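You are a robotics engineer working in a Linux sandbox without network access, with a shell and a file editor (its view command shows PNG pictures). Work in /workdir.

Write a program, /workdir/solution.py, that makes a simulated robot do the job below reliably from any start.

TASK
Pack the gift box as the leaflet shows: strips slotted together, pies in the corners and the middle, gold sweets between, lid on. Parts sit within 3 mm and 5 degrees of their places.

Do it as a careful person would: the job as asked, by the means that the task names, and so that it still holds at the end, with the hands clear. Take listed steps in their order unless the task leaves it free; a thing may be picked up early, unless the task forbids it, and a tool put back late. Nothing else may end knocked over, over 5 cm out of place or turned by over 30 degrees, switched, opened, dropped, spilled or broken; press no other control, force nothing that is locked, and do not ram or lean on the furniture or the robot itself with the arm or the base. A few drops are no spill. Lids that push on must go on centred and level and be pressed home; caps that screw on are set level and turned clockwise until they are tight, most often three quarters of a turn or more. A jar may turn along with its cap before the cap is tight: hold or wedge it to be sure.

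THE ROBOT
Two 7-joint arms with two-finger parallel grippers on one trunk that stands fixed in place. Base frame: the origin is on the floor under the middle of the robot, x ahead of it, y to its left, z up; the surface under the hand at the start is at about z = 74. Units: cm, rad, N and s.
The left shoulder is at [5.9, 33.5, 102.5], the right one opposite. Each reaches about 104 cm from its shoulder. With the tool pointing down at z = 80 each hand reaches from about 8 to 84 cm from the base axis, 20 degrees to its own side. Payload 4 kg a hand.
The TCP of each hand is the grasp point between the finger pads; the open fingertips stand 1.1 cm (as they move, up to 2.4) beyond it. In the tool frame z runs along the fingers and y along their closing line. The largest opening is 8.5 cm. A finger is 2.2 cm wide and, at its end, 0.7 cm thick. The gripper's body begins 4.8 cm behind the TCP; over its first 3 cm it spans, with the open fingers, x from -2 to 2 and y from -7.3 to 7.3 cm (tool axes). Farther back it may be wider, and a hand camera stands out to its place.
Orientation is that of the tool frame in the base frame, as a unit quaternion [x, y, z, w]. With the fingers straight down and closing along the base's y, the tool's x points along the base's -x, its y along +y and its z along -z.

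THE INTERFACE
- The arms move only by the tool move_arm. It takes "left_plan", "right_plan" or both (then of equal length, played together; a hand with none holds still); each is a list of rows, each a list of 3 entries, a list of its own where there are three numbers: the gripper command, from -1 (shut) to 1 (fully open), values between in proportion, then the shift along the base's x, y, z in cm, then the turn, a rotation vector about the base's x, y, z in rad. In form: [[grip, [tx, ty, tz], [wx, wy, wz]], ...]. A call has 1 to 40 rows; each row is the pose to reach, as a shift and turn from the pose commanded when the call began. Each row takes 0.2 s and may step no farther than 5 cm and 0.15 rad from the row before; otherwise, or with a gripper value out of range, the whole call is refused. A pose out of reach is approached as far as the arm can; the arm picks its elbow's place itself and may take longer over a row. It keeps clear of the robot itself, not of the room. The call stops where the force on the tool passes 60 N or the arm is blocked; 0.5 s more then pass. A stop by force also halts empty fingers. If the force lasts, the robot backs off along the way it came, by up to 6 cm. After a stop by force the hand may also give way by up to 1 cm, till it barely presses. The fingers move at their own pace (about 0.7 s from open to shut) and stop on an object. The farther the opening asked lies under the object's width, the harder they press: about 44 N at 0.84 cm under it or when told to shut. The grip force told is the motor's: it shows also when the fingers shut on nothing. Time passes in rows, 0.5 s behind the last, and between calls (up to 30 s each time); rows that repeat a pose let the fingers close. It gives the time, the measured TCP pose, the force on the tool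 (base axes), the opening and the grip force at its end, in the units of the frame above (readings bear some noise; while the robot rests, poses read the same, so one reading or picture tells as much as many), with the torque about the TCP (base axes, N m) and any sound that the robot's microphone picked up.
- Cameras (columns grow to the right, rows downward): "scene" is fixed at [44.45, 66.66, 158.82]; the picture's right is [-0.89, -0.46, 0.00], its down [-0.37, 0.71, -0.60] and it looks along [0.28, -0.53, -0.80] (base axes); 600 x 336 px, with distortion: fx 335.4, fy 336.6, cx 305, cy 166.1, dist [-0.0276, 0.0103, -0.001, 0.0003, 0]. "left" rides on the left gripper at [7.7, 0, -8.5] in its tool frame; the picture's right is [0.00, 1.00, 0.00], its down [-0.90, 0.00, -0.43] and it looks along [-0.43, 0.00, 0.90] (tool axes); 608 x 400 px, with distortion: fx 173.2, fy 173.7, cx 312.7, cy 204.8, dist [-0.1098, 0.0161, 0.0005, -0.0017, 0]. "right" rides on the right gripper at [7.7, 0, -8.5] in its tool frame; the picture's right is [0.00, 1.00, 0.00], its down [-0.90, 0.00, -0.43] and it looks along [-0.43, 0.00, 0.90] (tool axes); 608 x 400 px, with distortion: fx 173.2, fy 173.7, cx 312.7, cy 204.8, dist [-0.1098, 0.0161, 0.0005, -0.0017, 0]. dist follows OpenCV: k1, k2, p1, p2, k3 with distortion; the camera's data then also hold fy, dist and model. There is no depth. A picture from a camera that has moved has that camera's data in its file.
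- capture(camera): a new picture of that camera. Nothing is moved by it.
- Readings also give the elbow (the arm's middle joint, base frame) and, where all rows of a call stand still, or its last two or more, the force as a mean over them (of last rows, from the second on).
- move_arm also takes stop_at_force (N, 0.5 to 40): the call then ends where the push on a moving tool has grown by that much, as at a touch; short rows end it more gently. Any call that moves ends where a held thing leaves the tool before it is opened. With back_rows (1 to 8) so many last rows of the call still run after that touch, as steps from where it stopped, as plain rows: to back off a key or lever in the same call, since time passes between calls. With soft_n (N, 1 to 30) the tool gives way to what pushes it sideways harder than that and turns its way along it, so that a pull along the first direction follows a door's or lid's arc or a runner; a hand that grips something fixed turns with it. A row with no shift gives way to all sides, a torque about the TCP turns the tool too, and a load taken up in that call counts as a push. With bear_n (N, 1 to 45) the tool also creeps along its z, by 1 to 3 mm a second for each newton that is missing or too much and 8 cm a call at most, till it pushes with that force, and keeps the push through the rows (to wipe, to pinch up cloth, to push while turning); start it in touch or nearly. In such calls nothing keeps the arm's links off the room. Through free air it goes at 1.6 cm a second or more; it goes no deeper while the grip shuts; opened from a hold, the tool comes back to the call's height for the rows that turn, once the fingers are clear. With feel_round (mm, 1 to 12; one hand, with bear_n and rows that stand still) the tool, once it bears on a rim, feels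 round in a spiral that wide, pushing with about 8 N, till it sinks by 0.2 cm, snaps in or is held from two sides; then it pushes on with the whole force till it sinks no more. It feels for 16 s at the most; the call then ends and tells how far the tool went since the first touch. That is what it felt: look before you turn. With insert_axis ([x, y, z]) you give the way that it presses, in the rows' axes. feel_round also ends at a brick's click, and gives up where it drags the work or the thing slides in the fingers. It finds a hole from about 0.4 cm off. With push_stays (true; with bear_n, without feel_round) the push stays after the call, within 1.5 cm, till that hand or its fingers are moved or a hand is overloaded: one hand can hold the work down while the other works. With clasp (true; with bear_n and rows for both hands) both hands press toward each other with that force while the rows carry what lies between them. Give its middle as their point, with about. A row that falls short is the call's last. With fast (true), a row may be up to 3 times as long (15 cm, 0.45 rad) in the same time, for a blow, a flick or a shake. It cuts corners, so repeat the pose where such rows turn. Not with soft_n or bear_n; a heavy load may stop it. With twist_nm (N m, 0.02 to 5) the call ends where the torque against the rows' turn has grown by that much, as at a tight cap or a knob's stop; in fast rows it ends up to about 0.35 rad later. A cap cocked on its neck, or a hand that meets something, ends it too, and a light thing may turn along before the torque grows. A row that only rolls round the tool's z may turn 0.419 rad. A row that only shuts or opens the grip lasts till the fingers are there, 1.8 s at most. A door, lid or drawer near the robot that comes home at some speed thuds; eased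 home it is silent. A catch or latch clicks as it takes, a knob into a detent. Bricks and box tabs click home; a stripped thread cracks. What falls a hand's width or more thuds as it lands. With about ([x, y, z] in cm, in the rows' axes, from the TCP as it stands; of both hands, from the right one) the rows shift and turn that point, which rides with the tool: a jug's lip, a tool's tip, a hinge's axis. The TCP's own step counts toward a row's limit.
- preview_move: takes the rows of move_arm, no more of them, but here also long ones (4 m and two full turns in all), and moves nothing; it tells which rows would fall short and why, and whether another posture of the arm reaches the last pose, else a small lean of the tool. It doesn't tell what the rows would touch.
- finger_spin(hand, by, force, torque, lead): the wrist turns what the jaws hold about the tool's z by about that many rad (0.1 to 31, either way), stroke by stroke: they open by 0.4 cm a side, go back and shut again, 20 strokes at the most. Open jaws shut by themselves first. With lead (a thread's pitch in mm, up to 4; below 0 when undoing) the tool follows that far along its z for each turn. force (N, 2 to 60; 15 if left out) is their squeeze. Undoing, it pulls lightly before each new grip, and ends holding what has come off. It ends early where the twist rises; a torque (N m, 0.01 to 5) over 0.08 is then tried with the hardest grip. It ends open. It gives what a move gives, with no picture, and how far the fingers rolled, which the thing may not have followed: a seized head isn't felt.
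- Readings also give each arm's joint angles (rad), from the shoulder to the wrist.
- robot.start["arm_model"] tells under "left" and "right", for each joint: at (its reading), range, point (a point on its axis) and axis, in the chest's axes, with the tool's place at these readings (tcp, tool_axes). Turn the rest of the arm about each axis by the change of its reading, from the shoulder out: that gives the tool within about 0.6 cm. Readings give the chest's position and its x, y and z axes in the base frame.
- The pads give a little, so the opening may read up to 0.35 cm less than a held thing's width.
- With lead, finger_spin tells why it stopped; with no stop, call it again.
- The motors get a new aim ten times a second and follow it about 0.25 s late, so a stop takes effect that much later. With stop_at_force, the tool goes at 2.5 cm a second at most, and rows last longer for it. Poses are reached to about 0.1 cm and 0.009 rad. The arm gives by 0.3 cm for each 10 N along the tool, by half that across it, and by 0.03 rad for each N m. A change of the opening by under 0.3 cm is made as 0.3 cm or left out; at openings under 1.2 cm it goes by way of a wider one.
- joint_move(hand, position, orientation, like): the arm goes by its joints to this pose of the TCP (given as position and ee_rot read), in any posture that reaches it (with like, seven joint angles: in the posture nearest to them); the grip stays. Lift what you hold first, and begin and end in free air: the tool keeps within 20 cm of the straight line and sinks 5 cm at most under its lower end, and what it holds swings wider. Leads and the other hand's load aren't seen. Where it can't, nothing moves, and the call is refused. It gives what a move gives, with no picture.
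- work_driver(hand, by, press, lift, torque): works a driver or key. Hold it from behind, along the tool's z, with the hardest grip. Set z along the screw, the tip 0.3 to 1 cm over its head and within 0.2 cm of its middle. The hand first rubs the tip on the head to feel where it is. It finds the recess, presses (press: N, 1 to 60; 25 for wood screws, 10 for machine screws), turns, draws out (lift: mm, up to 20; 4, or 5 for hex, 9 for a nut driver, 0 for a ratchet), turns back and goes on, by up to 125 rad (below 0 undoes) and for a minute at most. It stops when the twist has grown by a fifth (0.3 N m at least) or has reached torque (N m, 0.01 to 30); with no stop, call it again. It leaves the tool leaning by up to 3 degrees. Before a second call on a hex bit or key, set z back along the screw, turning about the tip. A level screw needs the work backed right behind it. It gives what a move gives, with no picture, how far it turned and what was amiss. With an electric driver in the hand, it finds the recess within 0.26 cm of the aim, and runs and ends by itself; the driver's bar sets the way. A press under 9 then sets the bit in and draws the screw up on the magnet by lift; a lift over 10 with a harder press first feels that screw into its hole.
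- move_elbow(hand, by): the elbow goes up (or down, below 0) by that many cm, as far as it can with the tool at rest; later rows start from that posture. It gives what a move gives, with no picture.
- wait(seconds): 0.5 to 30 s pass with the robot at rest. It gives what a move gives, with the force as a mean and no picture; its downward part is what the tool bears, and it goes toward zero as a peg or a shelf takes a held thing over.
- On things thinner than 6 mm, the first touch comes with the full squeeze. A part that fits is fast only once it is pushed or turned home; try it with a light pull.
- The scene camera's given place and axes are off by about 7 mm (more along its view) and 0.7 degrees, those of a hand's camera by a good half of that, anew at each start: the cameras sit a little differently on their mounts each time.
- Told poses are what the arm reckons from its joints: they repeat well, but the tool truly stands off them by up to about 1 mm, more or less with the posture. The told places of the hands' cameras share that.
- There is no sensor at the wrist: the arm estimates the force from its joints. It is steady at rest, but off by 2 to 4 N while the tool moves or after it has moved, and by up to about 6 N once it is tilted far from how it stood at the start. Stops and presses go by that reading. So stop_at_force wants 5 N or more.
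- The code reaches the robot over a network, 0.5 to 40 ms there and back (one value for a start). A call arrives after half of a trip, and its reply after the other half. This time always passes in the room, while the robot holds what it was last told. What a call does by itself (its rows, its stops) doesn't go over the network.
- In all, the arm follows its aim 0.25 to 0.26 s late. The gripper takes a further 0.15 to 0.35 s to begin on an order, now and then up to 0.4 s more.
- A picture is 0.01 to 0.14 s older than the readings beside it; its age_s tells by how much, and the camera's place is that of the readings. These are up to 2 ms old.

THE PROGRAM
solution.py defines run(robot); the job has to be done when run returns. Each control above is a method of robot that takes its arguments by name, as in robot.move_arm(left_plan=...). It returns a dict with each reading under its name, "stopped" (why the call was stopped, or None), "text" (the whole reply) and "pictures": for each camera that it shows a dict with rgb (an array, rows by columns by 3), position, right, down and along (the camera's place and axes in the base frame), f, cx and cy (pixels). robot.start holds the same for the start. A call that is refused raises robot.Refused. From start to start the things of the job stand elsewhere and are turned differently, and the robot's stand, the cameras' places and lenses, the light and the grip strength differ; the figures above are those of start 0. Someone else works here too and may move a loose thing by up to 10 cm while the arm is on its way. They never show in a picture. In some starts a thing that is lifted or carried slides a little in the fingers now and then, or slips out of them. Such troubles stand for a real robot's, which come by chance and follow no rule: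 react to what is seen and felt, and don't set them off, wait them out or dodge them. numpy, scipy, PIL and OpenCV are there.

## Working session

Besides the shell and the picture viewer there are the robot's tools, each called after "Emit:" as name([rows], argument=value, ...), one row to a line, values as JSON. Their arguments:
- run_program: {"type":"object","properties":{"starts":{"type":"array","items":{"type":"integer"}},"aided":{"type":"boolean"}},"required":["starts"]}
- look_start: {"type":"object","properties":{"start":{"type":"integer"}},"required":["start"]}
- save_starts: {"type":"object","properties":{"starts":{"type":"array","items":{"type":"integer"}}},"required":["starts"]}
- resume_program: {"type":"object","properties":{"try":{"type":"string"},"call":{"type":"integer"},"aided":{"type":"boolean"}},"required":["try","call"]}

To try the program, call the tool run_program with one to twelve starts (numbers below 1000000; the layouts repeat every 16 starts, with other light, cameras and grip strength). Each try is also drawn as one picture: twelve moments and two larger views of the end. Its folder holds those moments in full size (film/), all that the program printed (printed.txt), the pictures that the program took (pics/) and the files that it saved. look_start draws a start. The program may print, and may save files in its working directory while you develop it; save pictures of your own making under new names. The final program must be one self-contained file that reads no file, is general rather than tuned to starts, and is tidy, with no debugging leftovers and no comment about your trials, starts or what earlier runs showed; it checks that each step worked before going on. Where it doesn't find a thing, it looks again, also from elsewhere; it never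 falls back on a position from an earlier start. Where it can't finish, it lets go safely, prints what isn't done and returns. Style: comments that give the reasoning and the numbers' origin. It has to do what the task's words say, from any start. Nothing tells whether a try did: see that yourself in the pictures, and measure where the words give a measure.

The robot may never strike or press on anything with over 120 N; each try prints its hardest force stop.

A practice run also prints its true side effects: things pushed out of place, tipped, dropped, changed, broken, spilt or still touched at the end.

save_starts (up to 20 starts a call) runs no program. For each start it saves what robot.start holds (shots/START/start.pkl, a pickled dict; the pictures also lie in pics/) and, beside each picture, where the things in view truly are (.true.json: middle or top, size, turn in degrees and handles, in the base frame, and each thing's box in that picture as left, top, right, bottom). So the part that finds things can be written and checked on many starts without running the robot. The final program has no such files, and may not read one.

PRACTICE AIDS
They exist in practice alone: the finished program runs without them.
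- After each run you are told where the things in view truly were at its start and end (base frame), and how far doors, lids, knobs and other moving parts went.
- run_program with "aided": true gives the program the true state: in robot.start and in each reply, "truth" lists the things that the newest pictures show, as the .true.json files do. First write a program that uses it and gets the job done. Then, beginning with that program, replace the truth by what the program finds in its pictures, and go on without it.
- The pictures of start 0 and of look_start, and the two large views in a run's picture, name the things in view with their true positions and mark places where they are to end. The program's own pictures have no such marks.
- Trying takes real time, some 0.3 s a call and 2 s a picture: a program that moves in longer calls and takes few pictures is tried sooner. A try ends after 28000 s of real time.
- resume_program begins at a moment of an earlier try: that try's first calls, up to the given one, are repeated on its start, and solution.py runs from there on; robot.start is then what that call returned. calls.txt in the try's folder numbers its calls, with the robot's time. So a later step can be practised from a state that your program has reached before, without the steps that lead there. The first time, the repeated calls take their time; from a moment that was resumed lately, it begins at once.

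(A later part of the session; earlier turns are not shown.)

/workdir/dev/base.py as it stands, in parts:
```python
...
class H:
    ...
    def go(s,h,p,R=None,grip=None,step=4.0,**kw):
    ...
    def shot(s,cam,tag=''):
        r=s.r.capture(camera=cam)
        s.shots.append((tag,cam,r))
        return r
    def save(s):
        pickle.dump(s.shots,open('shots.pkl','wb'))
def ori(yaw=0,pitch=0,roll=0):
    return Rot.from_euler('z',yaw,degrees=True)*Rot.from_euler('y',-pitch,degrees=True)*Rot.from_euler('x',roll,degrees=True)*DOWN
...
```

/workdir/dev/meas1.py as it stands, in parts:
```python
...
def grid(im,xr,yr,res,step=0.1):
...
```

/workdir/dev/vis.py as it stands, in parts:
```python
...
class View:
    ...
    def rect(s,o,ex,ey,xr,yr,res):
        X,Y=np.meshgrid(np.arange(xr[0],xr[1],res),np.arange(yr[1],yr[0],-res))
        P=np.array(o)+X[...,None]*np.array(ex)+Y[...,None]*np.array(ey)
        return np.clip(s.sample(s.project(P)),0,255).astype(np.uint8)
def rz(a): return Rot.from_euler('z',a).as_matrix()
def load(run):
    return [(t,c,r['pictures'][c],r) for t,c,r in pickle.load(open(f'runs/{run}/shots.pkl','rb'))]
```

View /tmp/a.png

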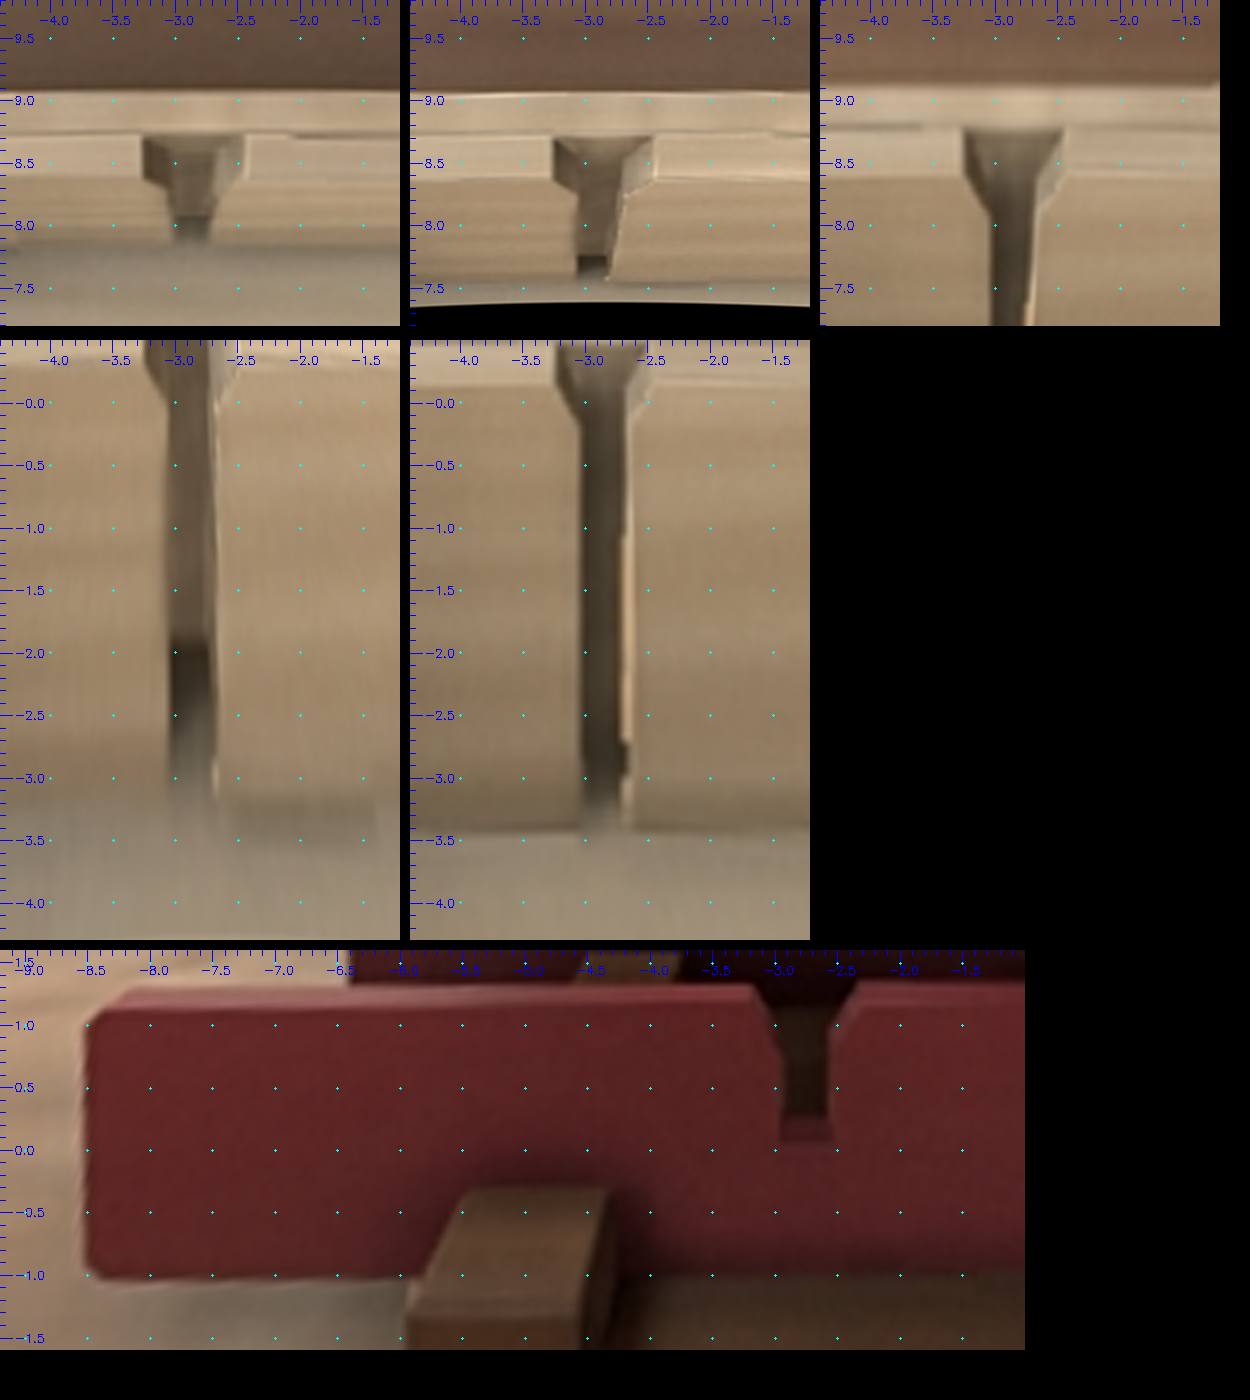

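```bash
cd /workdir; python3 -c "
import json, numpy as np, pickle
for s in range(1,14):
    T={}
    for c in ('scene','left','right'):
        for x in json.load(open(f'shots/{s}/pics/000_{c}.true.json'))['things']:
            T[(x['name'],tuple(x['centre']))]=x
    T=list(T.values())
    L=np.array([6,33]);R=np.array([6,-33])
    g=lambda n:[np.array(t['centre'][:2]) for t in T if n in t['name']]
    b=g('wooden')[0]
    print(s,'box',b,'dL %.0f dR %.0f'%(np.linalg.norm(b-L),np.linalg.norm(b-R)),'strips L %.1f'%max(np.linalg.norm(p-L) for p in g('card strip')),'lid L %.0f'%np.linalg.norm(g('lid')[0]-L),'pies R %.0f'%max(np.linalg.norm(p-R) for p in g('pie')),'sweets R %.0f'%max(np.linalg.norm(p-R) for p in g('sweet')),'slate',g('slate'),'leaf',g('leaflet'))
    d=pickle.load(open(f'shots/{s}/start.pkl','rb')); print('    ',d['chest position'],d['arm_model']['left']['point'][0],d['pictures']['left']['dist'],d['pictures']['left']['cx'],d['pictures']['right']['cx'])
"
cat > dev/e3.py <<'EOF'
def g_of(w): return 2*w/8.5-1
def run(robot):
    h=H(robot)
    def pr(tag,hand='left'):
        r=h.last
        print(tag,r['time'],r[hand+'_position'],r[hand+'_wrist_force'],r[hand+'_wrist_torque'],r[hand+'_grip_width'],r[hand+'_grasp_force'],r['stopped'],[ (k,r[k]) for k in r if k not in robot.start and k not in ('truth',)])
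    def grip(hand,w):
        h.grip[hand]=max(-1,g_of(w)); h.last=robot.move_arm(**{hand+'_plan':[[h.grip[hand],[0,0,0],[0,0,0]]]}); pr('grip %.2f'%w,hand)
    h.go('right',[45,-35,100],ori())
    # fingertip heights
    h.go('left',[42,5,80],ori())
    for w in (8.5,4,0.3):
        grip('left',w)
        h.go('left',[42,5,77.2 if w<8 else 76],ori())
        h.go('left',[42,5,74],ori(),step=0.2,stop_at_force=5); pr('touch'); print(h.last['text'][:400])
        h.last=robot.wait(seconds=0.5); pr('after')
        h.go('left',[42,5,80],ori())
    # strip 1
    h.go('left',[42,5,86],ori()); grip('left',2.0)
    h.go('left',[50.3,20.2,82],ori(81)); h.shot('left','s')
    h.go('left',[50.3,20.2,78.0],ori(81)); h.shot('left','s')
    grip('left',0); h.shot('left','s')
    h.go('left',[50.3,20.2,84],ori(81)); h.shot('left','held')
    yb=-93.2; Rb=Rot.from_euler('z',yb,degrees=True); cb=np.array([59.34,-2.44,0])
    def tgt(u,v,z): return cb+Rb.apply([u,v,z])
    def insert(u,v,yaw):
        h.go('left',tgt(u,v,84),ori(yaw)); h.shot('left','ins')
        h.go('left',tgt(u,v,82),ori(yaw)); h.shot('left','ins')
        h.go('left',tgt(u,v,77.7),ori(yaw),step=0.3,stop_at_force=6); pr('in'); h.shot('left','ins')
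        print([ (t['centre'],t['yaw'],t['tilt']) for t in h.shots[-1][2]['truth'] if 'card' in t['name'] or 'wooden' in t['name']])
        grip('left',1.5)
        h.go('left',tgt(u,v,86),ori(yaw)); h.shot('left','after')
        print([ (t['centre'],t['yaw'],t['tilt']) for t in h.shots[-1][2]['truth'] if 'card' in t['name'] or 'wooden' in t['name']])
    insert(0,2.8,yb+180)
    for p,(u,v,yaw) in [([53.8,19.6],(0,-2.8,yb+180)),([57.4,19.1],(2.8,0,yb+90)),([61.0,18.5],(-2.8,0,yb+90))]:
        grip('left',2.0)
        h.go('left',p+[84],ori(81)); h.go('left',p+[78.0],ori(81)); grip('left',0)
        h.go('left',p+[84],ori(81)); h.shot('left','held')
        insert(u,v,yaw)
    h.go('left',[50,25,100],ori(0)); grip('left',8.5)
    # pie: width against height
    P=[53.3,-24.4]
    h.go('right',P+[84],ori()); grip('right',5); h.go('right',P+[78.6],ori())
    for w in (4.6,4.25,3.9,3.55):
        grip('right',w); h.shot('right','pie')
    grip('right',5); h.go('right',P+[84],ori())
    P=[61.9,-38.0]
    h.go('right',P+[84],ori()); grip('right',4.5); h.go('right',P+[77.8],ori())
    for w in (4.1,3.75,3.4,3.05):
        grip('right',w); h.shot('right','sweet')
    grip('right',5); h.go('right',P+[90],ori()); h.shot('right','end')
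    h.go('right',[45,-35,100],ori())
    # drag the box
    h.go('left',tgt(0,-8.65,86),ori(yb+180)); grip('left',3)
    h.go('left',tgt(0,-8.65,79.3),ori(yb+180)); grip('left',0)
    h.go('left',tgt(0,-18.65,79.3),ori(yb+180),step=1); pr('drag'); grip('left',3)
    h.go('left',tgt(0,-18.65,95),ori(yb+180)); h.shot('left','end')
    h.save()
EOF
cat dev/base.py dev/e3.py > solution.py
```

```text
1 box [59.3 -2.4] dL 64 dR 61 strips L 56.9 lid L 73 pies R 55 sweets R 63 slate [array([ 61.2, -30.9])] leaf []
     [-0.0, 0.01, 102.49] [6.0, 33.0, -12.84] [-0.1098  0.0161  0.0005 -0.0017  0.    ] 312.7 312.7
2 box [58.6  1.3] dL 61 dR 63 strips L 53.1 lid L 74 pies R 59 sweets R 66 slate [array([ 63.8, -25. ])] leaf []
     [0.01, 0.01, 102.49] [6.0, 33.0, -12.84] [-0.1098  0.0161  0.0005 -0.0017  0.    ] 312.7 312.7
3 box [66.5  8.4] dL 65 dR 73 strips L 57.8 lid L 82 pies R 64 sweets R 70 slate [array([ 66.4, -22.2])] leaf []
     [0.01, 0.01, 102.49] [6.0, 33.0, -12.84] [-0.1098  0.0161  0.0005 -0.0017  0.    ] 312.7 312.7
4 box [69.4  7.6] dL 68 dR 75 strips L 63.8 lid L 88 pies R 59 sweets R 67 slate [array([ 63.9, -21.8])] leaf []
     [-0.0, -0.02, 102.47] [6.0, 33.0, -12.84] [-0.1098  0.0161  0.0005 -0.0017  0.    ] 312.7 312.7
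5 box [64.7  6.3] dL 64 dR 71 strips L 60.3 lid L 78 pies R 60 sweets R 67 slate [array([ 63.8, -22.3])] leaf []
     [-0.0, 0.0, 102.49] [6.0, 33.0, -12.84] [-0.1098  0.0161  0.0005 -0.0017  0.    ] 312.7 312.7
6 box [66.  16.2] dL 62 dR 78 strips L 54.7 lid L 72 pies R 68 sweets R 75 slate [] leaf []
     [0.01, -0.01, 102.48] [6.0, 33.0, -12.84] [-0.1098  0.0161  0.0005 -0.0017  0.    ] 312.7 312.7
7 box [75.3  5.2] dL 75 dR 79 strips L 72.5 lid L 97 pies R 66 sweets R 72 slate [] leaf []
     [-0.0, 0.02, 102.48] [6.0, 33.0, -12.84] [-0.1098  0.0161  0.0005 -0.0017  0.    ] 312.7 312.7
8 box [57.3  5. ] dL 58 dR 64 strips L 51.4 lid L 74 pies R 54 sweets R 64 slate [array([ 59.8, -24.7])] leaf []
     [-0.01, -0.01, 102.48] [6.0, 33.0, -12.84] [-0.1098  0.0161  0.0005 -0.0017  0.    ] 312.7 312.7
9 box [59.1 19.6] dL 55 dR 75 strips L 50.9 lid L 67 pies R 51 sweets R 60 slate [array([ 51.8, -11.5])] leaf []
     [0.01, -0.0, 102.47] [6.0, 33.0, -12.84] [-0.1098  0.0161  0.0005 -0.0017  0.    ] 312.7 312.7
10 box [69.6  2.3] dL 71 dR 73 strips L 61.7 lid L 82 pies R 55 sweets R 64 slate [] leaf []
     [0.01, 0.0, 102.5] [6.0, 33.0, -12.84] [-0.1098  0.0161  0.0005 -0.0017  0.    ] 312.7 312.7
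11 box [64.8 -3.2] dL 69 dR 66 strips L 63.0 lid L 77 pies R 65 sweets R 72 slate [] leaf []
     [-0.01, -0.01, 102.48] [6.0, 33.0, -12.84] [-0.1098  0.0161  0.0005 -0.0017  0.    ] 312.7 312.7
12 box [76.6 13. ] dL 73 dR 84 strips L 57.3 lid L 77 pies R 63 sweets R 69 slate [array([ 62.1, -14.2])] leaf []
     [0.01, -0.02, 102.48] [6.0, 33.0, -12.84] [-0.1098  0.0161  0.0005 -0.0017  0.    ] 312.7 312.7
13 box [65.8 13.5] dL 63 dR 76 strips L 60.7 lid L 81 pies R 68 sweets R 74 slate [] leaf []
     [0.0, 0.01, 102.49] [6.0, 33.0, -12.84] [-0.1098  0.0161  0.0005 -0.0017  0.    ] 312.7 312.7
```

Emit:
run_program(starts=[1], aided=true)

```text
start 1: the program ran to its end; ended at 125 s after 119 calls; force stops 0; side effects: none; picture: runs/005_start1/film.png
truly, at the start (base frame, cm): wooden gift box middle [59.3, -2.4, 76.1], turned -93.0 degrees; slotted card strip middle [50.3, 20.2, 75.7], turned -99.0 degrees; slotted card strip middle [53.8, 19.6, 75.7], turned -99.0 degrees; slotted card strip middle [57.4, 19.1, 75.7], turned -99.0 degrees; slotted card strip middle [61.0, 18.5, 75.7], turned -99.0 degrees; little pie middle [53.3, -24.4, 76.2], turned -84.0 degrees; foil wrapped sweet middle [61.9, -38.0, 76.1], turned -47.0 degrees; little pie middle [54.0, -31.6, 76.2], turned -10.0 degrees; foil wrapped sweet middle [67.6, -23.0, 76.1], turned 27.0 degrees; little pie middle [54.7, -38.7, 76.2], turned 64.0 degrees; foil wrapped sweet middle [68.3, -30.1, 76.1], turned 101.0 degrees; little pie middle [60.5, -23.7, 76.2], turned 138.0 degrees; foil wrapped sweet middle [69.1, -37.3, 76.1], turned 175.0 degrees; little pie middle [61.2, -30.9, 76.2], turned -148.0 degrees; gift box lid middle [78.0, 23.9, 75.5], turned -120.0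 degrees; slate board middle [61.2, -30.9, 74.4], turned -84.0 degrees
truly, at the end (base frame, cm): wooden gift box middle [49.4, -1.9, 76.1], turned -93.0 degrees; slotted card strip middle [52.2, -2.1, 75.6], turned -94.0 degrees; slotted card strip middle [46.6, -1.8, 75.6], turned -94.0 degrees; slotted card strip middle [49.2, -4.8, 75.6], turned 177.0 degrees; slotted card strip middle [49.6, 0.9, 75.6], turned 177.0 degrees; little pie middle [53.3, -24.4, 76.2], turned -84.0 degrees; foil wrapped sweet middle [61.9, -38.0, 76.1], turned -47.0 degrees; little pie middle [54.0, -31.6, 76.2], turned -10.0 degrees; foil wrapped sweet middle [67.6, -23.0, 76.1], turned 27.0 degrees; little pie middle [54.7, -38.7, 76.2], turned 64.0 degrees; foil wrapped sweet middle [68.3, -30.1, 76.1], turned 101.0 degrees; little pie middle [60.5, -23.7, 76.2], turned 138.0 degrees; foil wrapped sweet middle [69.1, -37.3, 76.1], turned 175.0 degrees; little pie middle [61.2, -30.9, 76.2], turned -148.0 degrees; gift box lid middle [78.0, 23.9, 75.5], turned -120.0 degrees; slate board middle [61.2, -30.9, 74.4], turned -84.0 degrees
ow a turn about the tool's z of", [0.698, -6.283])]
grip 3.40 108.2 [61.92, -37.96, 77.8] [0.1, 0.6, -1.7] [-0.02, 0.17, -0.07] 3.48 0.8 None [('left_mean force', [-2.26, 0.03, 1.15]), ('right_mean force', [0.06, 0.58, -1.75]), ("right joints allow a turn about the tool's z of", [0.698, -6.283])]
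grip 3.05 109.4 [61.92, -37.96, 77.82] [0.1, 0.5, -1.6] [0.0, 0.16, -0.08] 3.48 14.1 None [('left_mean force', [-2.26, 0.02, 1.14]), ('right_mean force', [0.06, 0.57, -1.61]), ("right joints allow a turn about the tool's z of", [0.698, -6.283])]
grip 5.00 110.7 [61.92, -37.96, 77.82] [0.0, 0.6, -1.8] [-0.01, 0.17, -0.07] 4.95 0.1 None [('left_mean force', [-2.25, 0.01, 1.16]), ('right_mean force', [0.05, 0.61, -1.73]), ("right joints allow a turn about the tool's z of", [0.698, -6.283])]
go right [ 61.9 -38.   90. ] -> [ 61.85 -37.99  89.99] err [-0.05  0.01 -0.01] [ 0.    -0.002  0.002] None [-1.0, -0.2, -0.2] 4.95 [] 112.2
go right [ 45 -35 100] -> [ 45.03 -35.07  99.92] err [ 0.03 -0.07 -0.08] [ 0.    -0.002  0.002] None [-1.2, 0.0, -0.2] 4.95 [] 113.9
go left [50.7  -1.96 86.  ] -> [50.76 -1.98 86.  ] err [ 0.06 -0.02  0.  ] [ 0.011 -0.     0.002] None [-2.2, 0.0, 0.0] 8.49 [] 117.1
grip 3.00 118.4 [50.72, -1.99, 86.03] [-1.3, 1.1, -0.7] [-0.01, -0.28, -0.13] 3.0 0.0 None [('left_mean force', [-1.71, 0.24, -0.23]), ('right_mean force', [-1.35, -0.32, -0.21]), ("left joints allow a turn about the tool's z of", [2.618, -4.712])]
go left [50.7  -1.96 79.3 ] -> [50.67 -1.99 79.23] err [-0.03 -0.03 -0.07] [-0.003  0.     0.002] None [-0.9, 0.3, 0.5] 3.0 [] 119.3
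grip 0.00 120.4 [50.66, -1.95, 79.26] [-1.1, -0.3, 1.5] [0.13, -0.33, -0.13] 0.69 26.8 None [('left_mean force', [-0.72, -0.37, 0.74]), ('right_mean force', [-1.38, -0.53, -0.35]), ("left joints allow a turn about the tool's z of", [2.793, -4.712])]
go left [40.72 -1.4  79.3 ] -> [40.72 -1.37 79.3 ] err [0.   0.03 0.  ] [-0.003  0.     0.002] None [-1.7, -0.9, -0.3] 0.69 [] 123.0
drag 123.0 [40.72, -1.37, 79.3] [-1.7, -0.9, -0.3] [0.05, -0.34, -0.2] 0.69 27.1 None [("left joints allow a turn about the tool's z of", [3.142, -4.887])]
grip 3.00 124.1 [40.73, -1.37, 79.32] [-1.6, -0.1, -0.2] [-0.04, -0.42, -0.14] 3.03 0.0 None [('left_mean force', [-1.59, -0.2, -0.49]), ('right_mean force', [-1.25, -0.49, -0.58]), ("left joints allow a turn about the tool's z of", [3.142, -4.887])]
go left [40.72 -1.4  95.  ] -> [40.69 -1.36 95.03] err [-0.03  0.04  0.03] [0.001 0.001 0.002] None [0.4, 0.8, 0.0] 3.03 [] 125.4
```

```bash
cd /workdir; sed -e "s/\[('left_mean.*//; s/\[(\"left joints.*//" runs/005_start1/printed.txt | grep -v "^go\|^left_\|^right_\|^time" | cut -c1-260; grep -n "^go" runs/005_start1/printed.txt | grep -v "None" | cut -c1-250; sed -n 5,9p runs/005_start1/printed.txt | cut -c1-600
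```

```text
grip 8.50 3.4 [41.97, 5.01, 80.01] [-1.2, 0.5, 0.0] [-0.13, -0.19, -0.08] 8.52 0.0 None 
touch 6.2 [42.03, 4.97, 75.08] [-2.3, -0.6, -0.3] [0.01, -0.56, -0.13] 8.52 0.3 stopped in row 7 (left hand): the force on the tool changed by as much as was asked; the commanded pose now lies on the row's line, as far along as the tool got 
after 7.2 [42.04, 4.98, 75.08] [-2.3, -0.4, -0.5] [-0.01, -0.56, -0.15] 8.52 0.5 None 
grip 4.00 9.4 [41.96, 5.01, 80.02] [-2.1, -0.4, 0.3] [0.21, -0.57, -0.02] 3.99 0.1 None 
touch 12.1 [41.97, 4.94, 76.26] [-0.6, 1.5, 1.1] [-0.36, -0.01, 0.01] 3.99 0.0 stopped in row 7 (left hand): the force on the tool changed by as much as was asked; the commanded pose now lies on the row's line, as far along as the tool got 
after 13.1 [41.98, 4.94, 76.26] [-0.7, 1.6, 0.6] [-0.37, -0.02, 0.0] 3.99 0.0 None 
grip 0.30 15.2 [42.03, 5.01, 80.0] [-1.4, 0.2, -1.9] [0.02, -0.34, 0.05] 0.21 0.1 None 
touch 17.7 [42.03, 5.07, 76.41] [-1.0, -0.7, 0.9] [0.14, -0.26, -0.14] 0.21 0.0 stopped in row 6 (left hand): the force on the tool changed by as much as was asked; the commanded pose now lies on the row's line, as far along as the tool got 
after 18.7 [42.02, 5.06, 76.41] [-1.2, -0.7, 0.5] [0.15, -0.28, -0.13] 0.21 0.0 None 
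grip 2.00 21.5 [42.04, 4.96, 86.01] [-2.1, 0.9, -0.4] [-0.1, -0.21, -0.22] 2.01 0.1 None 
grip 0.00 26.4 [50.21, 20.18, 78.03] [-0.8, -0.6, -0.2] [0.12, -0.29, -0.02] 0.27 22.0 None 
in 33.8 [62.15, -2.61, 77.91] [-2.5, 1.1, 3.4] [0.14, -0.41, 0.1] 0.27 22.4 None 
[([59.3, -2.4, 76.1], -93.0, 0), ([62.2, -2.7, 75.6], -93.0, 0), ([53.7, 19.6, 75.7], -99.0, 0), ([57.3, 19.1, 75.7], -99.0, 180), ([60.8, 18.5, 75.7], -99.0, 180)]
grip 1.50 35.4 [62.13, -2.61, 77.89] [-2.6, 0.3, -0.8] [-0.1, -0.52, 0.05] 1.47 0.0 None 
[([59.3, -2.4, 76.1], -93.0, 0), ([62.2, -2.7, 75.6], -93.0, 0), ([53.7, 19.6, 75.7], -99.0, 0), ([57.3, 19.1, 75.7], -99.0, 180), ([60.8, 18.5, 75.7], -99.0, 180)]
grip 2.00 37.7 [62.12, -2.61, 85.78] [-1.4, -0.5, -0.4] [-0.15, -0.22, 0.02] 2.01 0.0 None 
grip 0.00 41.6 [53.81, 19.58, 78.03] [-2.2, 0.0, -0.7] [-0.18, -0.49, -0.17] 0.27 22.0 None 
in 48.7 [56.56, -2.26, 77.9] [-3.4, 0.2, 3.3] [0.09, -0.48, -0.02] 0.27 22.3 None 
[([59.3, -2.4, 76.1], -93.0, 0), ([62.1, -2.6, 75.6], -93.0, 0), ([56.6, -2.2, 75.6], -93.0, 0), ([57.3, 19.1, 75.7], -99.0, 180), ([60.8, 18.5, 75.7], -99.0, 180)]
grip 1.50 49.8 [56.53, -2.26, 77.66] [-2.2, 1.0, 1.4] [-0.25, -0.41, -0.05] 1.47 0.0 None 
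[([59.3, -2.4, 76.1], -93.0, 0), ([62.1, -2.6, 75.6], -93.0, 0), ([56.6, -2.2, 75.6], -93.0, 0), ([57.3, 19.1, 75.7], -99.0, 180), ([60.8, 18.5, 75.7], -99.0, 180)]
grip 2.00 52.1 [56.46, -2.22, 86.05] [-0.6, -0.9, 0.4] [-0.02, -0.43, -0.02] 2.01 0.1 None 
grip 0.00 56.1 [57.41, 19.09, 77.93] [-3.7, 0.4, -1.2] [-0.1, -0.81, -0.12] 0.27 21.8 None 
in 64.8 [59.14, -5.3, 77.81] [-2.0, -0.1, 3.4] [-0.19, -0.41, -0.13] 0.27 21.9 None 
[([59.3, -2.4, 76.1], -93.0, 0), ([62.1, -2.7, 75.6], -93.0, 0), ([56.5, -2.3, 75.6], -93.0, 0), ([59.1, -5.3, 75.6], 177.0, 180), ([60.9, 18.5, 75.7], -99.0, 180)]
grip 1.50 66.4 [59.17, -5.32, 77.66] [-1.9, -0.1, 0.6] [-0.09, -0.42, -0.02] 1.47 0.1 None 
[([59.3, -2.5, 76.1], -93.0, 0), ([62.1, -2.7, 75.6], -93.0, 0), ([56.5, -2.3, 75.6], -93.0, 0), ([59.1, -5.3, 75.6], 177.0, 180), ([60.9, 18.5, 75.7], -99.0, 180)]
grip 2.00 68.7 [59.15, -5.23, 86.01] [-3.1, -0.2, -0.3] [-0.14, -0.46, -0.03] 2.01 0.1 None 
grip 0.00 74.3 [60.99, 18.45, 77.93] [-1.3, 0.3, -0.2] [0.01, -0.36, -0.12] 0.27 21.9 None 
in 82.7 [59.54, 0.31, 77.8] [-1.5, 0.2, 1.9] [-0.04, -0.24, -0.02] 0.27 21.6 None 
[([59.3, -2.4, 76.1], -93.0, 0), ([62.1, -2.6, 75.6], -93.0, 0), ([56.5, -2.3, 75.6], -93.0, 0), ([59.1, -5.3, 75.6], 177.0, 180), ([59.6, 0.3, 75.6], 177.0, 180)]
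grip 1.50 83.8 [59.54, 0.35, 77.68] [-1.0, 0.1, -1.2] [0.06, -0.28, -0.17] 1.47 0.1 None 
[]
grip 8.50 90.4 [50.01, 25.03, 100.0] [-1.7, -0.3, 0.1] [-0.01, -0.37, -0.23] 8.49 0.1 None 
grip 5.00 93.4 [53.26, -24.4, 83.96] [-1.9, 0.4, -1.4] [-0.01, -0.17, 0.03] 5.01 0.1 None 
grip 4.60 95.3 [53.36, -24.38, 78.65] [-0.8, 1.6, 0.0] [-0.16, 0.04, -0.05] 4.59 0.0 None 
grip 4.25 96.5 [53.36, -24.38, 78.66] [-0.9, 1.4, 0.0] [-0.14, 0.03, -0.05] 4.2 0.1 None 
grip 3.90 97.8 [53.36, -24.39, 78.66] [-0.8, 1.4, 0.0] [-0.15, 0.04, -0.04] 3.93 0.1 None 
grip 3.55 99.1 [53.36, -24.38, 78.68] [-0.7, 1.6, -0.3] [-0.16, 0.05, -0.11] 3.57 1.6 None 
grip 5.00 100.0 [53.36, -24.38, 78.68] [-0.7, 1.5, -0.2] [-0.17, 0.06, -0.1] 5.01 0.0 None 
grip 4.50 103.6 [61.9, -38.05, 84.0] [-1.3, 0.6, -1.2] [-0.19, -0.13, -0.21] 4.53 0.2 None 
grip 4.10 105.7 [61.85, -37.98, 77.77] [-0.3, 0.7, -2.0] [-0.14, 0.14, -0.11] 4.11 0.0 None 
grip 3.75 106.9 [61.92, -37.95, 77.79] [0.1, 0.6, -1.8] [-0.01, 0.17, -0.07] 3.81 0.1 None 
grip 3.40 108.2 [61.92, -37.96, 77.8] [0.1, 0.6, -1.7] [-0.02, 0.17, -0.07] 3.48 0.8 None 
grip 3.05 109.4 [61.92, -37.96, 77.82] [0.1, 0.5, -1.6] [0.0, 0.16, -0.08] 3.48 14.1 None 
grip 5.00 110.7 [61.92, -37.96, 77.82] [0.0, 0.6, -1.8] [-0.01, 0.17, -0.07] 4.95 0.1 None 
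grip 3.00 118.4 [50.72, -1.99, 86.03] [-1.3, 1.1, -0.7] [-0.01, -0.28, -0.13] 3.0 0.0 None 
grip 0.00 120.4 [50.66, -1.95, 79.26] [-1.1, -0.3, 1.5] [0.13, -0.33, -0.13] 0.69 26.8 None 
drag 123.0 [40.72, -1.37, 79.3] [-1.7, -0.9, -0.3] [0.05, -0.34, -0.2] 0.69 27.1 None 
grip 3.00 124.1 [40.73, -1.37, 79.32] [-1.6, -0.1, -0.2] [-0.04, -0.42, -0.14] 3.03 0.0 None 
5:go left [42  5 74] -> [42.03  4.97 75.08] err [ 0.03 -0.03  1.08] [0. 0. 0.] stopped in row 7 (left hand): the force on the tool changed by as much as was asked; the commanded pose now lies on the row's line, as far along as the tool got [-2.3, -0.
23:go left [42  5 74] -> [41.97  4.94 76.26] err [-0.03 -0.06  2.26] [0.    0.    0.002] stopped in row 7 (left hand): the force on the tool changed by as much as was asked; the commanded pose now lies on the row's line, as far along as the tool got 
41:go left [42  5 74] -> [42.03  5.07 76.41] err [0.03 0.07 2.41] [-0.002 -0.002  0.   ] stopped in row 6 (left hand): the force on the tool changed by as much as was asked; the commanded pose now lies on the row's line, as far along as the tool got 
go left [42  5 74] -> [42.03  4.97 75.08] err [ 0.03 -0.03  1.08] [0. 0. 0.] stopped in row 7 (left hand): the force on the tool changed by as much as was asked; the commanded pose now lies on the row's line, as far along as the tool got [-2.3, -0.6, -0.3] 8.52 [] 6.2
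touch 6.2 [42.03, 4.97, 75.08] [-2.3, -0.6, -0.3] [0.01, -0.56, -0.13] 8.52 0.3 stopped in row 7 (left hand): the force on the tool changed by as much as was asked; the commanded pose now lies on the row's line, as far along as the tool got [("left joints allow a turn about the tool's z of", [1.571, -6.283]), ('stopped in row 7 (left hand)', "the force on the tool changed by as much as was asked; the commanded pose now lies on the row's line, as far along as the tool got")]
time: 6.2
left_position: [42.03, 4.97, 75.08]
left_ee_rot: [0.0, 1.0, 0.0, 0.0]
```

```bash
cd /workdir; cat > dev/meas2.py <<'EOF'
import sys; sys.path.insert(0,'dev')
from vis import *
from meas1 import grid
x=pickle.load(open('/tmp/x1.pkl','rb'))
def toolframe(v):
    C=np.array([[0,1,0],[-0.9028,0,-0.4301],[-0.4301,0,0.9028]]).T
    R=v.R0@C.T; return v.p0-R@np.array([7.7,0,-8.5]),R
S=load('004_start1')
G=[View(p,x[5:]) for t,c,p,r in S if t=='groove']
Q=[View(p,x[5:]) for t,c,p,r in S if t=='grip']
out=[]
for v in (G[1],Q[0]):
    p,R=toolframe(v)
    xr,yr=(-4.5,4.5),(-3,4)
    im=v.rect(p+1.1*R[:,0],R[:,1],-R[:,2],xr,yr,0.014)
    im=(255*(im/255.)**0.55).astype(np.uint8)
    out.append(grid(im,xr,yr,0.014))
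L=[View(p,x[5:]) for t,c,p,r in S if t=='lid']
R=rz(np.radians(-120)); c=np.array([78,23.9,74])
xr,yr=(-4.5,4.5),(0,4.2)
o2=[grid(v.rect(c,R[:,0],[0,0,1],xr,yr,0.014),xr,yr,0.014) for v in L[1:]]
xr,yr=(0.5,9.5),(-1.5,2.7)
o2+=[grid(v.rect(c-9*R[:,1],R[:,0],[0,0,1],xr,yr,0.014),xr,yr,0.014) for v in L[1:]]
cv2.imwrite('/tmp/a.png',np.vstack([np.hstack(out),np.hstack(o2)])[...,::-1])
for t,c,p,r in S[:3]:
    v=View(p); print(toolframe(v)[0], p['position'],p['right'],p['down'],p['along'])
EOF
python3 dev/meas2.py
cat > dev/e4.py <<'EOF'
def g_of(w): return 2*w/8.5-1
def run(robot):
    h=H(robot)
    def pr(tag,hand='left'):
        r=h.last
        print(tag,r['time'],r[hand+'_position'],r[hand+'_wrist_force'],r[hand+'_wrist_torque'],r[hand+'_grip_width'],r[hand+'_grasp_force'],r['stopped'],[ (k,r[k]) for k in r if k not in robot.start and 'mean' not in k and 'allow' not in k])
    def grip(hand,w):
        h.grip[hand]=max(-1,g_of(w)); h.last=robot.move_arm(**{hand+'_plan':[[h.grip[hand],[0,0,0],[0,0,0]]]}); pr('grip %.2f'%w,hand)
    def tr(cam,*names):
        r=h.shot(cam,'t'); print('TRUTH',[(t['name'][-5:],t['centre'],t['yaw'],t['tilt'],t['size']) for t in r['truth'] if any(n in t['name'] for n in names)])
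    h.go('left',[50,25,100],ori(0))
    P=[53.3,-24.4]
    for z in (79.4,79.0,78.0,77.3):
        h.go('right',P+[84],ori()); grip('right',4.6); h.go('right',P+[z],ori())
        for w in (4.0,3.65,3.3): grip('right',w)
        grip('right',4.6)
    for w in (3.8,3.45,3.1,2.75,0): grip('right',w)
    h.last=robot.wait(seconds=2); pr('w','right')
    tr('right','pie')
    grip('right',5); h.go('right',P+[84],ori()); tr('right','pie')
    P=[61.9,-38.0]
    for z in (79.2,78.9,78.6,78.2,77.3):
        h.go('right',P+[84],ori()); grip('right',4.5); h.go('right',P+[z],ori())
        for w in (3.85,3.5,3.15): grip('right',w)
        h.go('right',P+[z+1],ori()); tr('right','sweet'); h.go('right',P+[z],ori())
        grip('right',4.5)
    for w in (3.7,3.35,3.0,2.65,0): grip('right',w)
    tr('right','sweet')
    grip('right',5); h.go('right',P+[90],ori()); tr('right','sweet')
    h.go('right',[45,-35,100],ori())
    # lid
    P=[78.0,23.9]
    grip('left',4.5)
    h.go('left',P+[84],ori(0,15)); h.go('left',P+[77.9],ori(0,15)); grip('left',0); tr('left','lid')
    h.go('left',P+[90],ori(0,15)); h.last=robot.wait(seconds=1); pr('held'); tr('left','lid')
    h.go('left',[55,0,98],ori(27,15)); tr('left','lid')
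    R=ori(90,60); h.go('right',[55,-25,92],R); h.shot('right','under'); h.go('right',[55,-17,92],ori(90,70)); h.shot('right','under')
    h.go('right',[55,-30,100],ori(90,30)); h.go('right',[45,-35,100],ori())
    h.go('left',[59.34,-2.44,84],ori(26.8,15)); tr('left','lid','wooden')
    h.go('left',[59.34,-2.44,80.5],ori(26.8,15),step=0.2,stop_at_force=10); pr('down'); tr('left','lid','wooden')
    for d in ([0.3,0,0],[-0.3,0,0],[0,0,0]):
        h.go('left',np.array([59.34,-2.44,h.last['left_position'][2]])+d,ori(26.8,15)); tr('left','lid','wooden')
    h.go('left',[59.34,-2.44,80.0],ori(26.8,15),step=0.2,stop_at_force=35); pr('down'); tr('left','lid','wooden')
    grip('left',4.5); h.go('left',[55,-2.44,95],ori(0,0)); tr('left','lid','wooden')
    h.save()
EOF
cat dev/base.py dev/e4.py > solution.py
```

```text
[65.96158626 -2.37492274 83.91049737] [58.25 -2.44 92.4 ] [-0.0099  1.     -0.0014] [0.9022 0.0096 0.4314] [ 0.4313  0.0031 -0.9022]
[65.96120756 -2.37535126 83.91015011] [58.25 -2.44 92.4 ] [-0.0099  1.     -0.0015] [0.9022 0.0096 0.4313] [ 0.4313  0.0031 -0.9022]
[65.96158626 -2.37492274 83.91049737] [58.25 -2.44 92.4 ] [-0.0099  1.     -0.0014] [0.9022 0.0096 0.4314] [ 0.4313  0.0031 -0.9022]
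```

View /tmp/a.png

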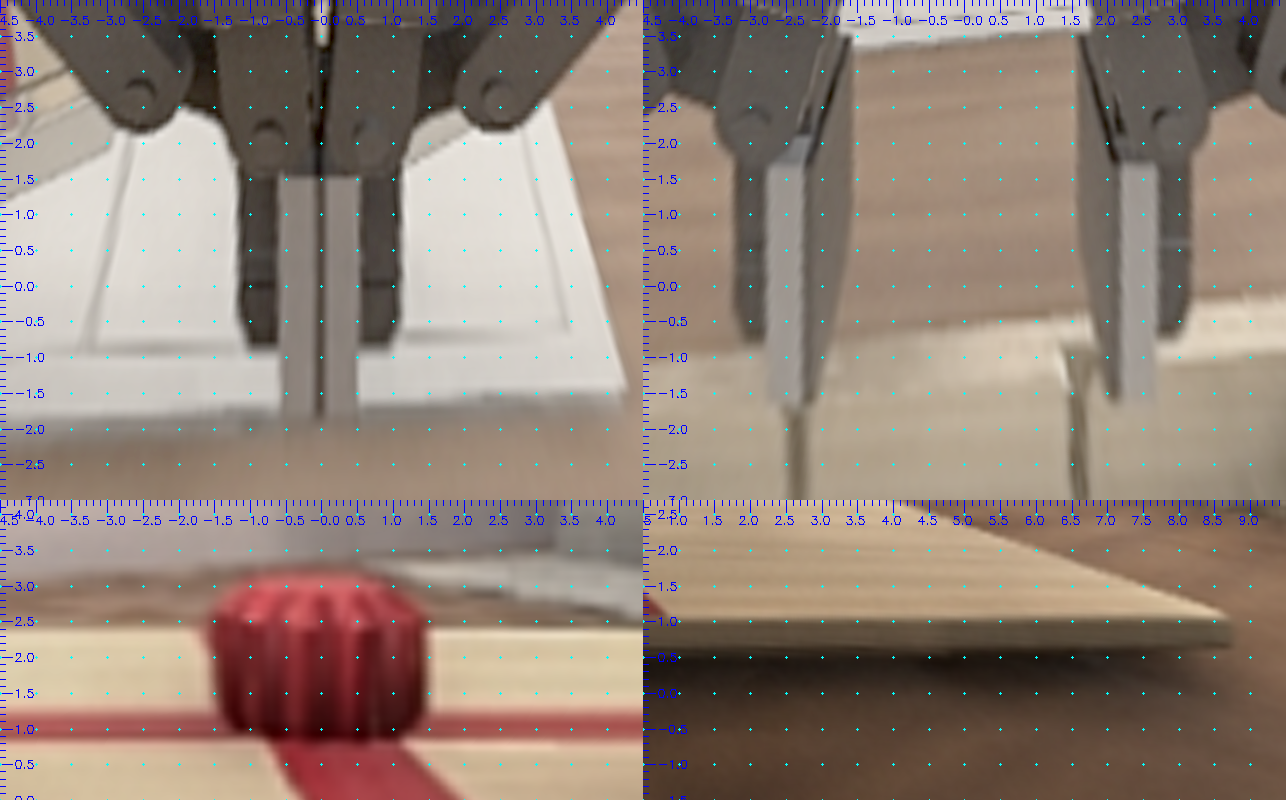

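Emit:
run_program(starts=[1], aided=true)

```text
start 1: the program ran to its end; ended at 133 s after 130 calls; force stops 0; side effects: none; picture: runs/006_start1/film.png
truly, at the start (base frame, cm): wooden gift box middle [59.3, -2.4, 76.1], turned -93.0 degrees; slotted card strip middle [50.3, 20.2, 75.7], turned -99.0 degrees; slotted card strip middle [53.8, 19.6, 75.7], turned -99.0 degrees; slotted card strip middle [57.4, 19.1, 75.7], turned -99.0 degrees; slotted card strip middle [61.0, 18.5, 75.7], turned -99.0 degrees; little pie middle [53.3, -24.4, 76.2], turned -84.0 degrees; foil wrapped sweet middle [61.9, -38.0, 76.1], turned -47.0 degrees; little pie middle [54.0, -31.6, 76.2], turned -10.0 degrees; foil wrapped sweet middle [67.6, -23.0, 76.1], turned 27.0 degrees; little pie middle [54.7, -38.7, 76.2], turned 64.0 degrees; foil wrapped sweet middle [68.3, -30.1, 76.1], turned 101.0 degrees; little pie middle [60.5, -23.7, 76.2], turned 138.0 degrees; foil wrapped sweet middle [69.1, -37.3, 76.1], turned 175.0 degrees; little pie middle [61.2, -30.9, 76.2], turned -148.0 degrees; gift box lid middle [78.0, 23.9, 75.5], turned -120.0 degrees; slate board middle [61.2, -30.9, 74.4], turned -84.0 degrees
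truly, at the end (base frame, cm): wooden gift box middle [59.3, -2.4, 76.1], turned -93.0 degrees; slotted card strip middle [50.3, 20.2, 75.7], turned -99.0 degrees; slotted card strip middle [53.8, 19.6, 75.7], turned -99.0 degrees; slotted card strip middle [57.4, 19.1, 75.7], turned -99.0 degrees; slotted card strip middle [61.0, 18.5, 75.7], turned -99.0 degrees; little pie middle [56.8, -26.9, 76.2], turned -81.0 degrees; foil wrapped sweet middle [61.8, -38.1, 76.1], turned -47.0 degrees; little pie middle [54.0, -31.6, 76.2], turned -10.0 degrees; foil wrapped sweet middle [67.6, -23.0, 76.1], turned 27.0 degrees; little pie middle [54.7, -38.7, 76.2], turned 64.0 degrees; foil wrapped sweet middle [68.3, -30.1, 76.1], turned 101.0 degrees; little pie middle [60.5, -23.7, 76.2], turned 138.0 degrees; foil wrapped sweet middle [69.1, -37.3, 76.1], turned 175.0 degrees; little pie middle [61.2, -30.9, 76.2], turned -148.0 degrees; gift box lid middle [59.4, -2.4, 79.2], turned -93.0 degrees; strip rest middle [55.6, 19.3, 74.7], turned -99.0 degrees
01  0.004] None [-0.4, 0.7, -1.4] 2.97 [] 121.1
TRUTH [('t box', [59.3, -2.4, 76.1], -93.0, 0, [18.0, 18.0, 4.2]), ('x lid', [59.4, -2.5, 81.7], -93.0, 0, [18.0, 18.0, 3.1])]
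go left [59.34 -2.44 80.5 ] -> [59.31 -2.46 81.42] err [-0.03 -0.02  0.92] [-0.003  0.001 -0.002] stopped in row 18 (left hand): the force on the tool changed by as much as was asked; the commanded pose now lies on the row's line, as far along as the tool got [-0.9, -1.5, -1.2] 2.97 [] 125.3
down 125.3 [59.31, -2.46, 81.42] [-0.9, -1.5, -1.2] [0.14, -0.36, -0.01] 2.97 27.1 stopped in row 18 (left hand): the force on the tool changed by as much as was asked; the commanded pose now lies on the row's line, as far along as the tool got [('stopped in row 18 (left hand)', "the force on the tool changed by as much as was asked; the commanded pose now lies on the row's line, as far along as the tool got")]
TRUTH [('t box', [59.3, -2.4, 76.1], -93.0, 0, [18.0, 18.0, 4.2]), ('x lid', [59.3, -2.4, 79.2], -93.0, 0, [18.0, 18.0, 3.1])]
go left [59.64 -2.44 81.42] -> [59.58 -2.38 81.41] err [-0.06  0.06 -0.01] [-0.001  0.002 -0.004] None [-2.2, -0.8, -1.2] 2.97 [] 126.0
TRUTH [('t box', [59.5, -2.4, 76.1], -93.0, 0, [18.0, 18.0, 4.2]), ('x lid', [59.6, -2.4, 79.2], -93.0, 0, [18.0, 18.0, 3.1])]
go left [59.04 -2.44 81.41] -> [59.08 -2.51 81.41] err [ 0.04 -0.07  0.  ] [ 0.003 -0.008  0.007] None [-0.4, 0.3, 0.2] 2.97 [] 126.8
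TRUTH [('t box', [59.2, -2.4, 76.1], -93.0, 0, [18.0, 18.0, 4.2]), ('x lid', [59.1, -2.5, 79.2], -93.0, 0, [18.0, 18.0, 3.1])]
go left [59.34 -2.44 81.41] -> [59.33 -2.41 81.41] err [-0.01  0.03  0.  ] [-0.003  0.001 -0.002] None [-1.2, 0.7, -1.4] 2.97 [] 127.6
TRUTH [('t box', [59.3, -2.4, 76.1], -93.0, 0, [18.0, 18.0, 4.2]), ('x lid', [59.4, -2.4, 79.2], -93.0, 0, [18.0, 18.0, 3.1])]
go left [59.34 -2.44 80.  ] -> [59.35 -2.41 81.37] err [0.01 0.03 1.37] [-0.001 -0.005 -0.002] None [-8.3, 5.5, 19.1] 2.97 [] 129.7
down 129.7 [59.35, -2.41, 81.37] [-8.3, 5.5, 19.1] [0.21, 0.0, -0.28] 2.97 26.7 None []
TRUTH [('t box', [59.3, -2.4, 76.1], -93.0, 0, [18.0, 18.0, 4.2]), ('x lid', [59.4, -2.4, 79.2], -93.0, 0, [18.0, 18.0, 3.1])]
grip 4.50 131.5 [59.35, -2.42, 81.37] [-0.7, -1.1, -0.6] [0.37, -0.18, -0.15] 4.47 0.1 None []
go left [55.   -2.44 95.  ] -> [54.92 -2.46 93.66] err [-0.08 -0.02 -1.34] [ 0.    -0.002 -0.004] None [-0.7, 0.1, -0.2] 4.47 [] 133.0
TRUTH [('t box', [59.3, -2.4, 76.1], -93.0, 0, [18.0, 18.0, 4.2]), ('x lid', [59.4, -2.4, 79.2], -93.0, 0, [18.0, 18.0, 3.1])]
```

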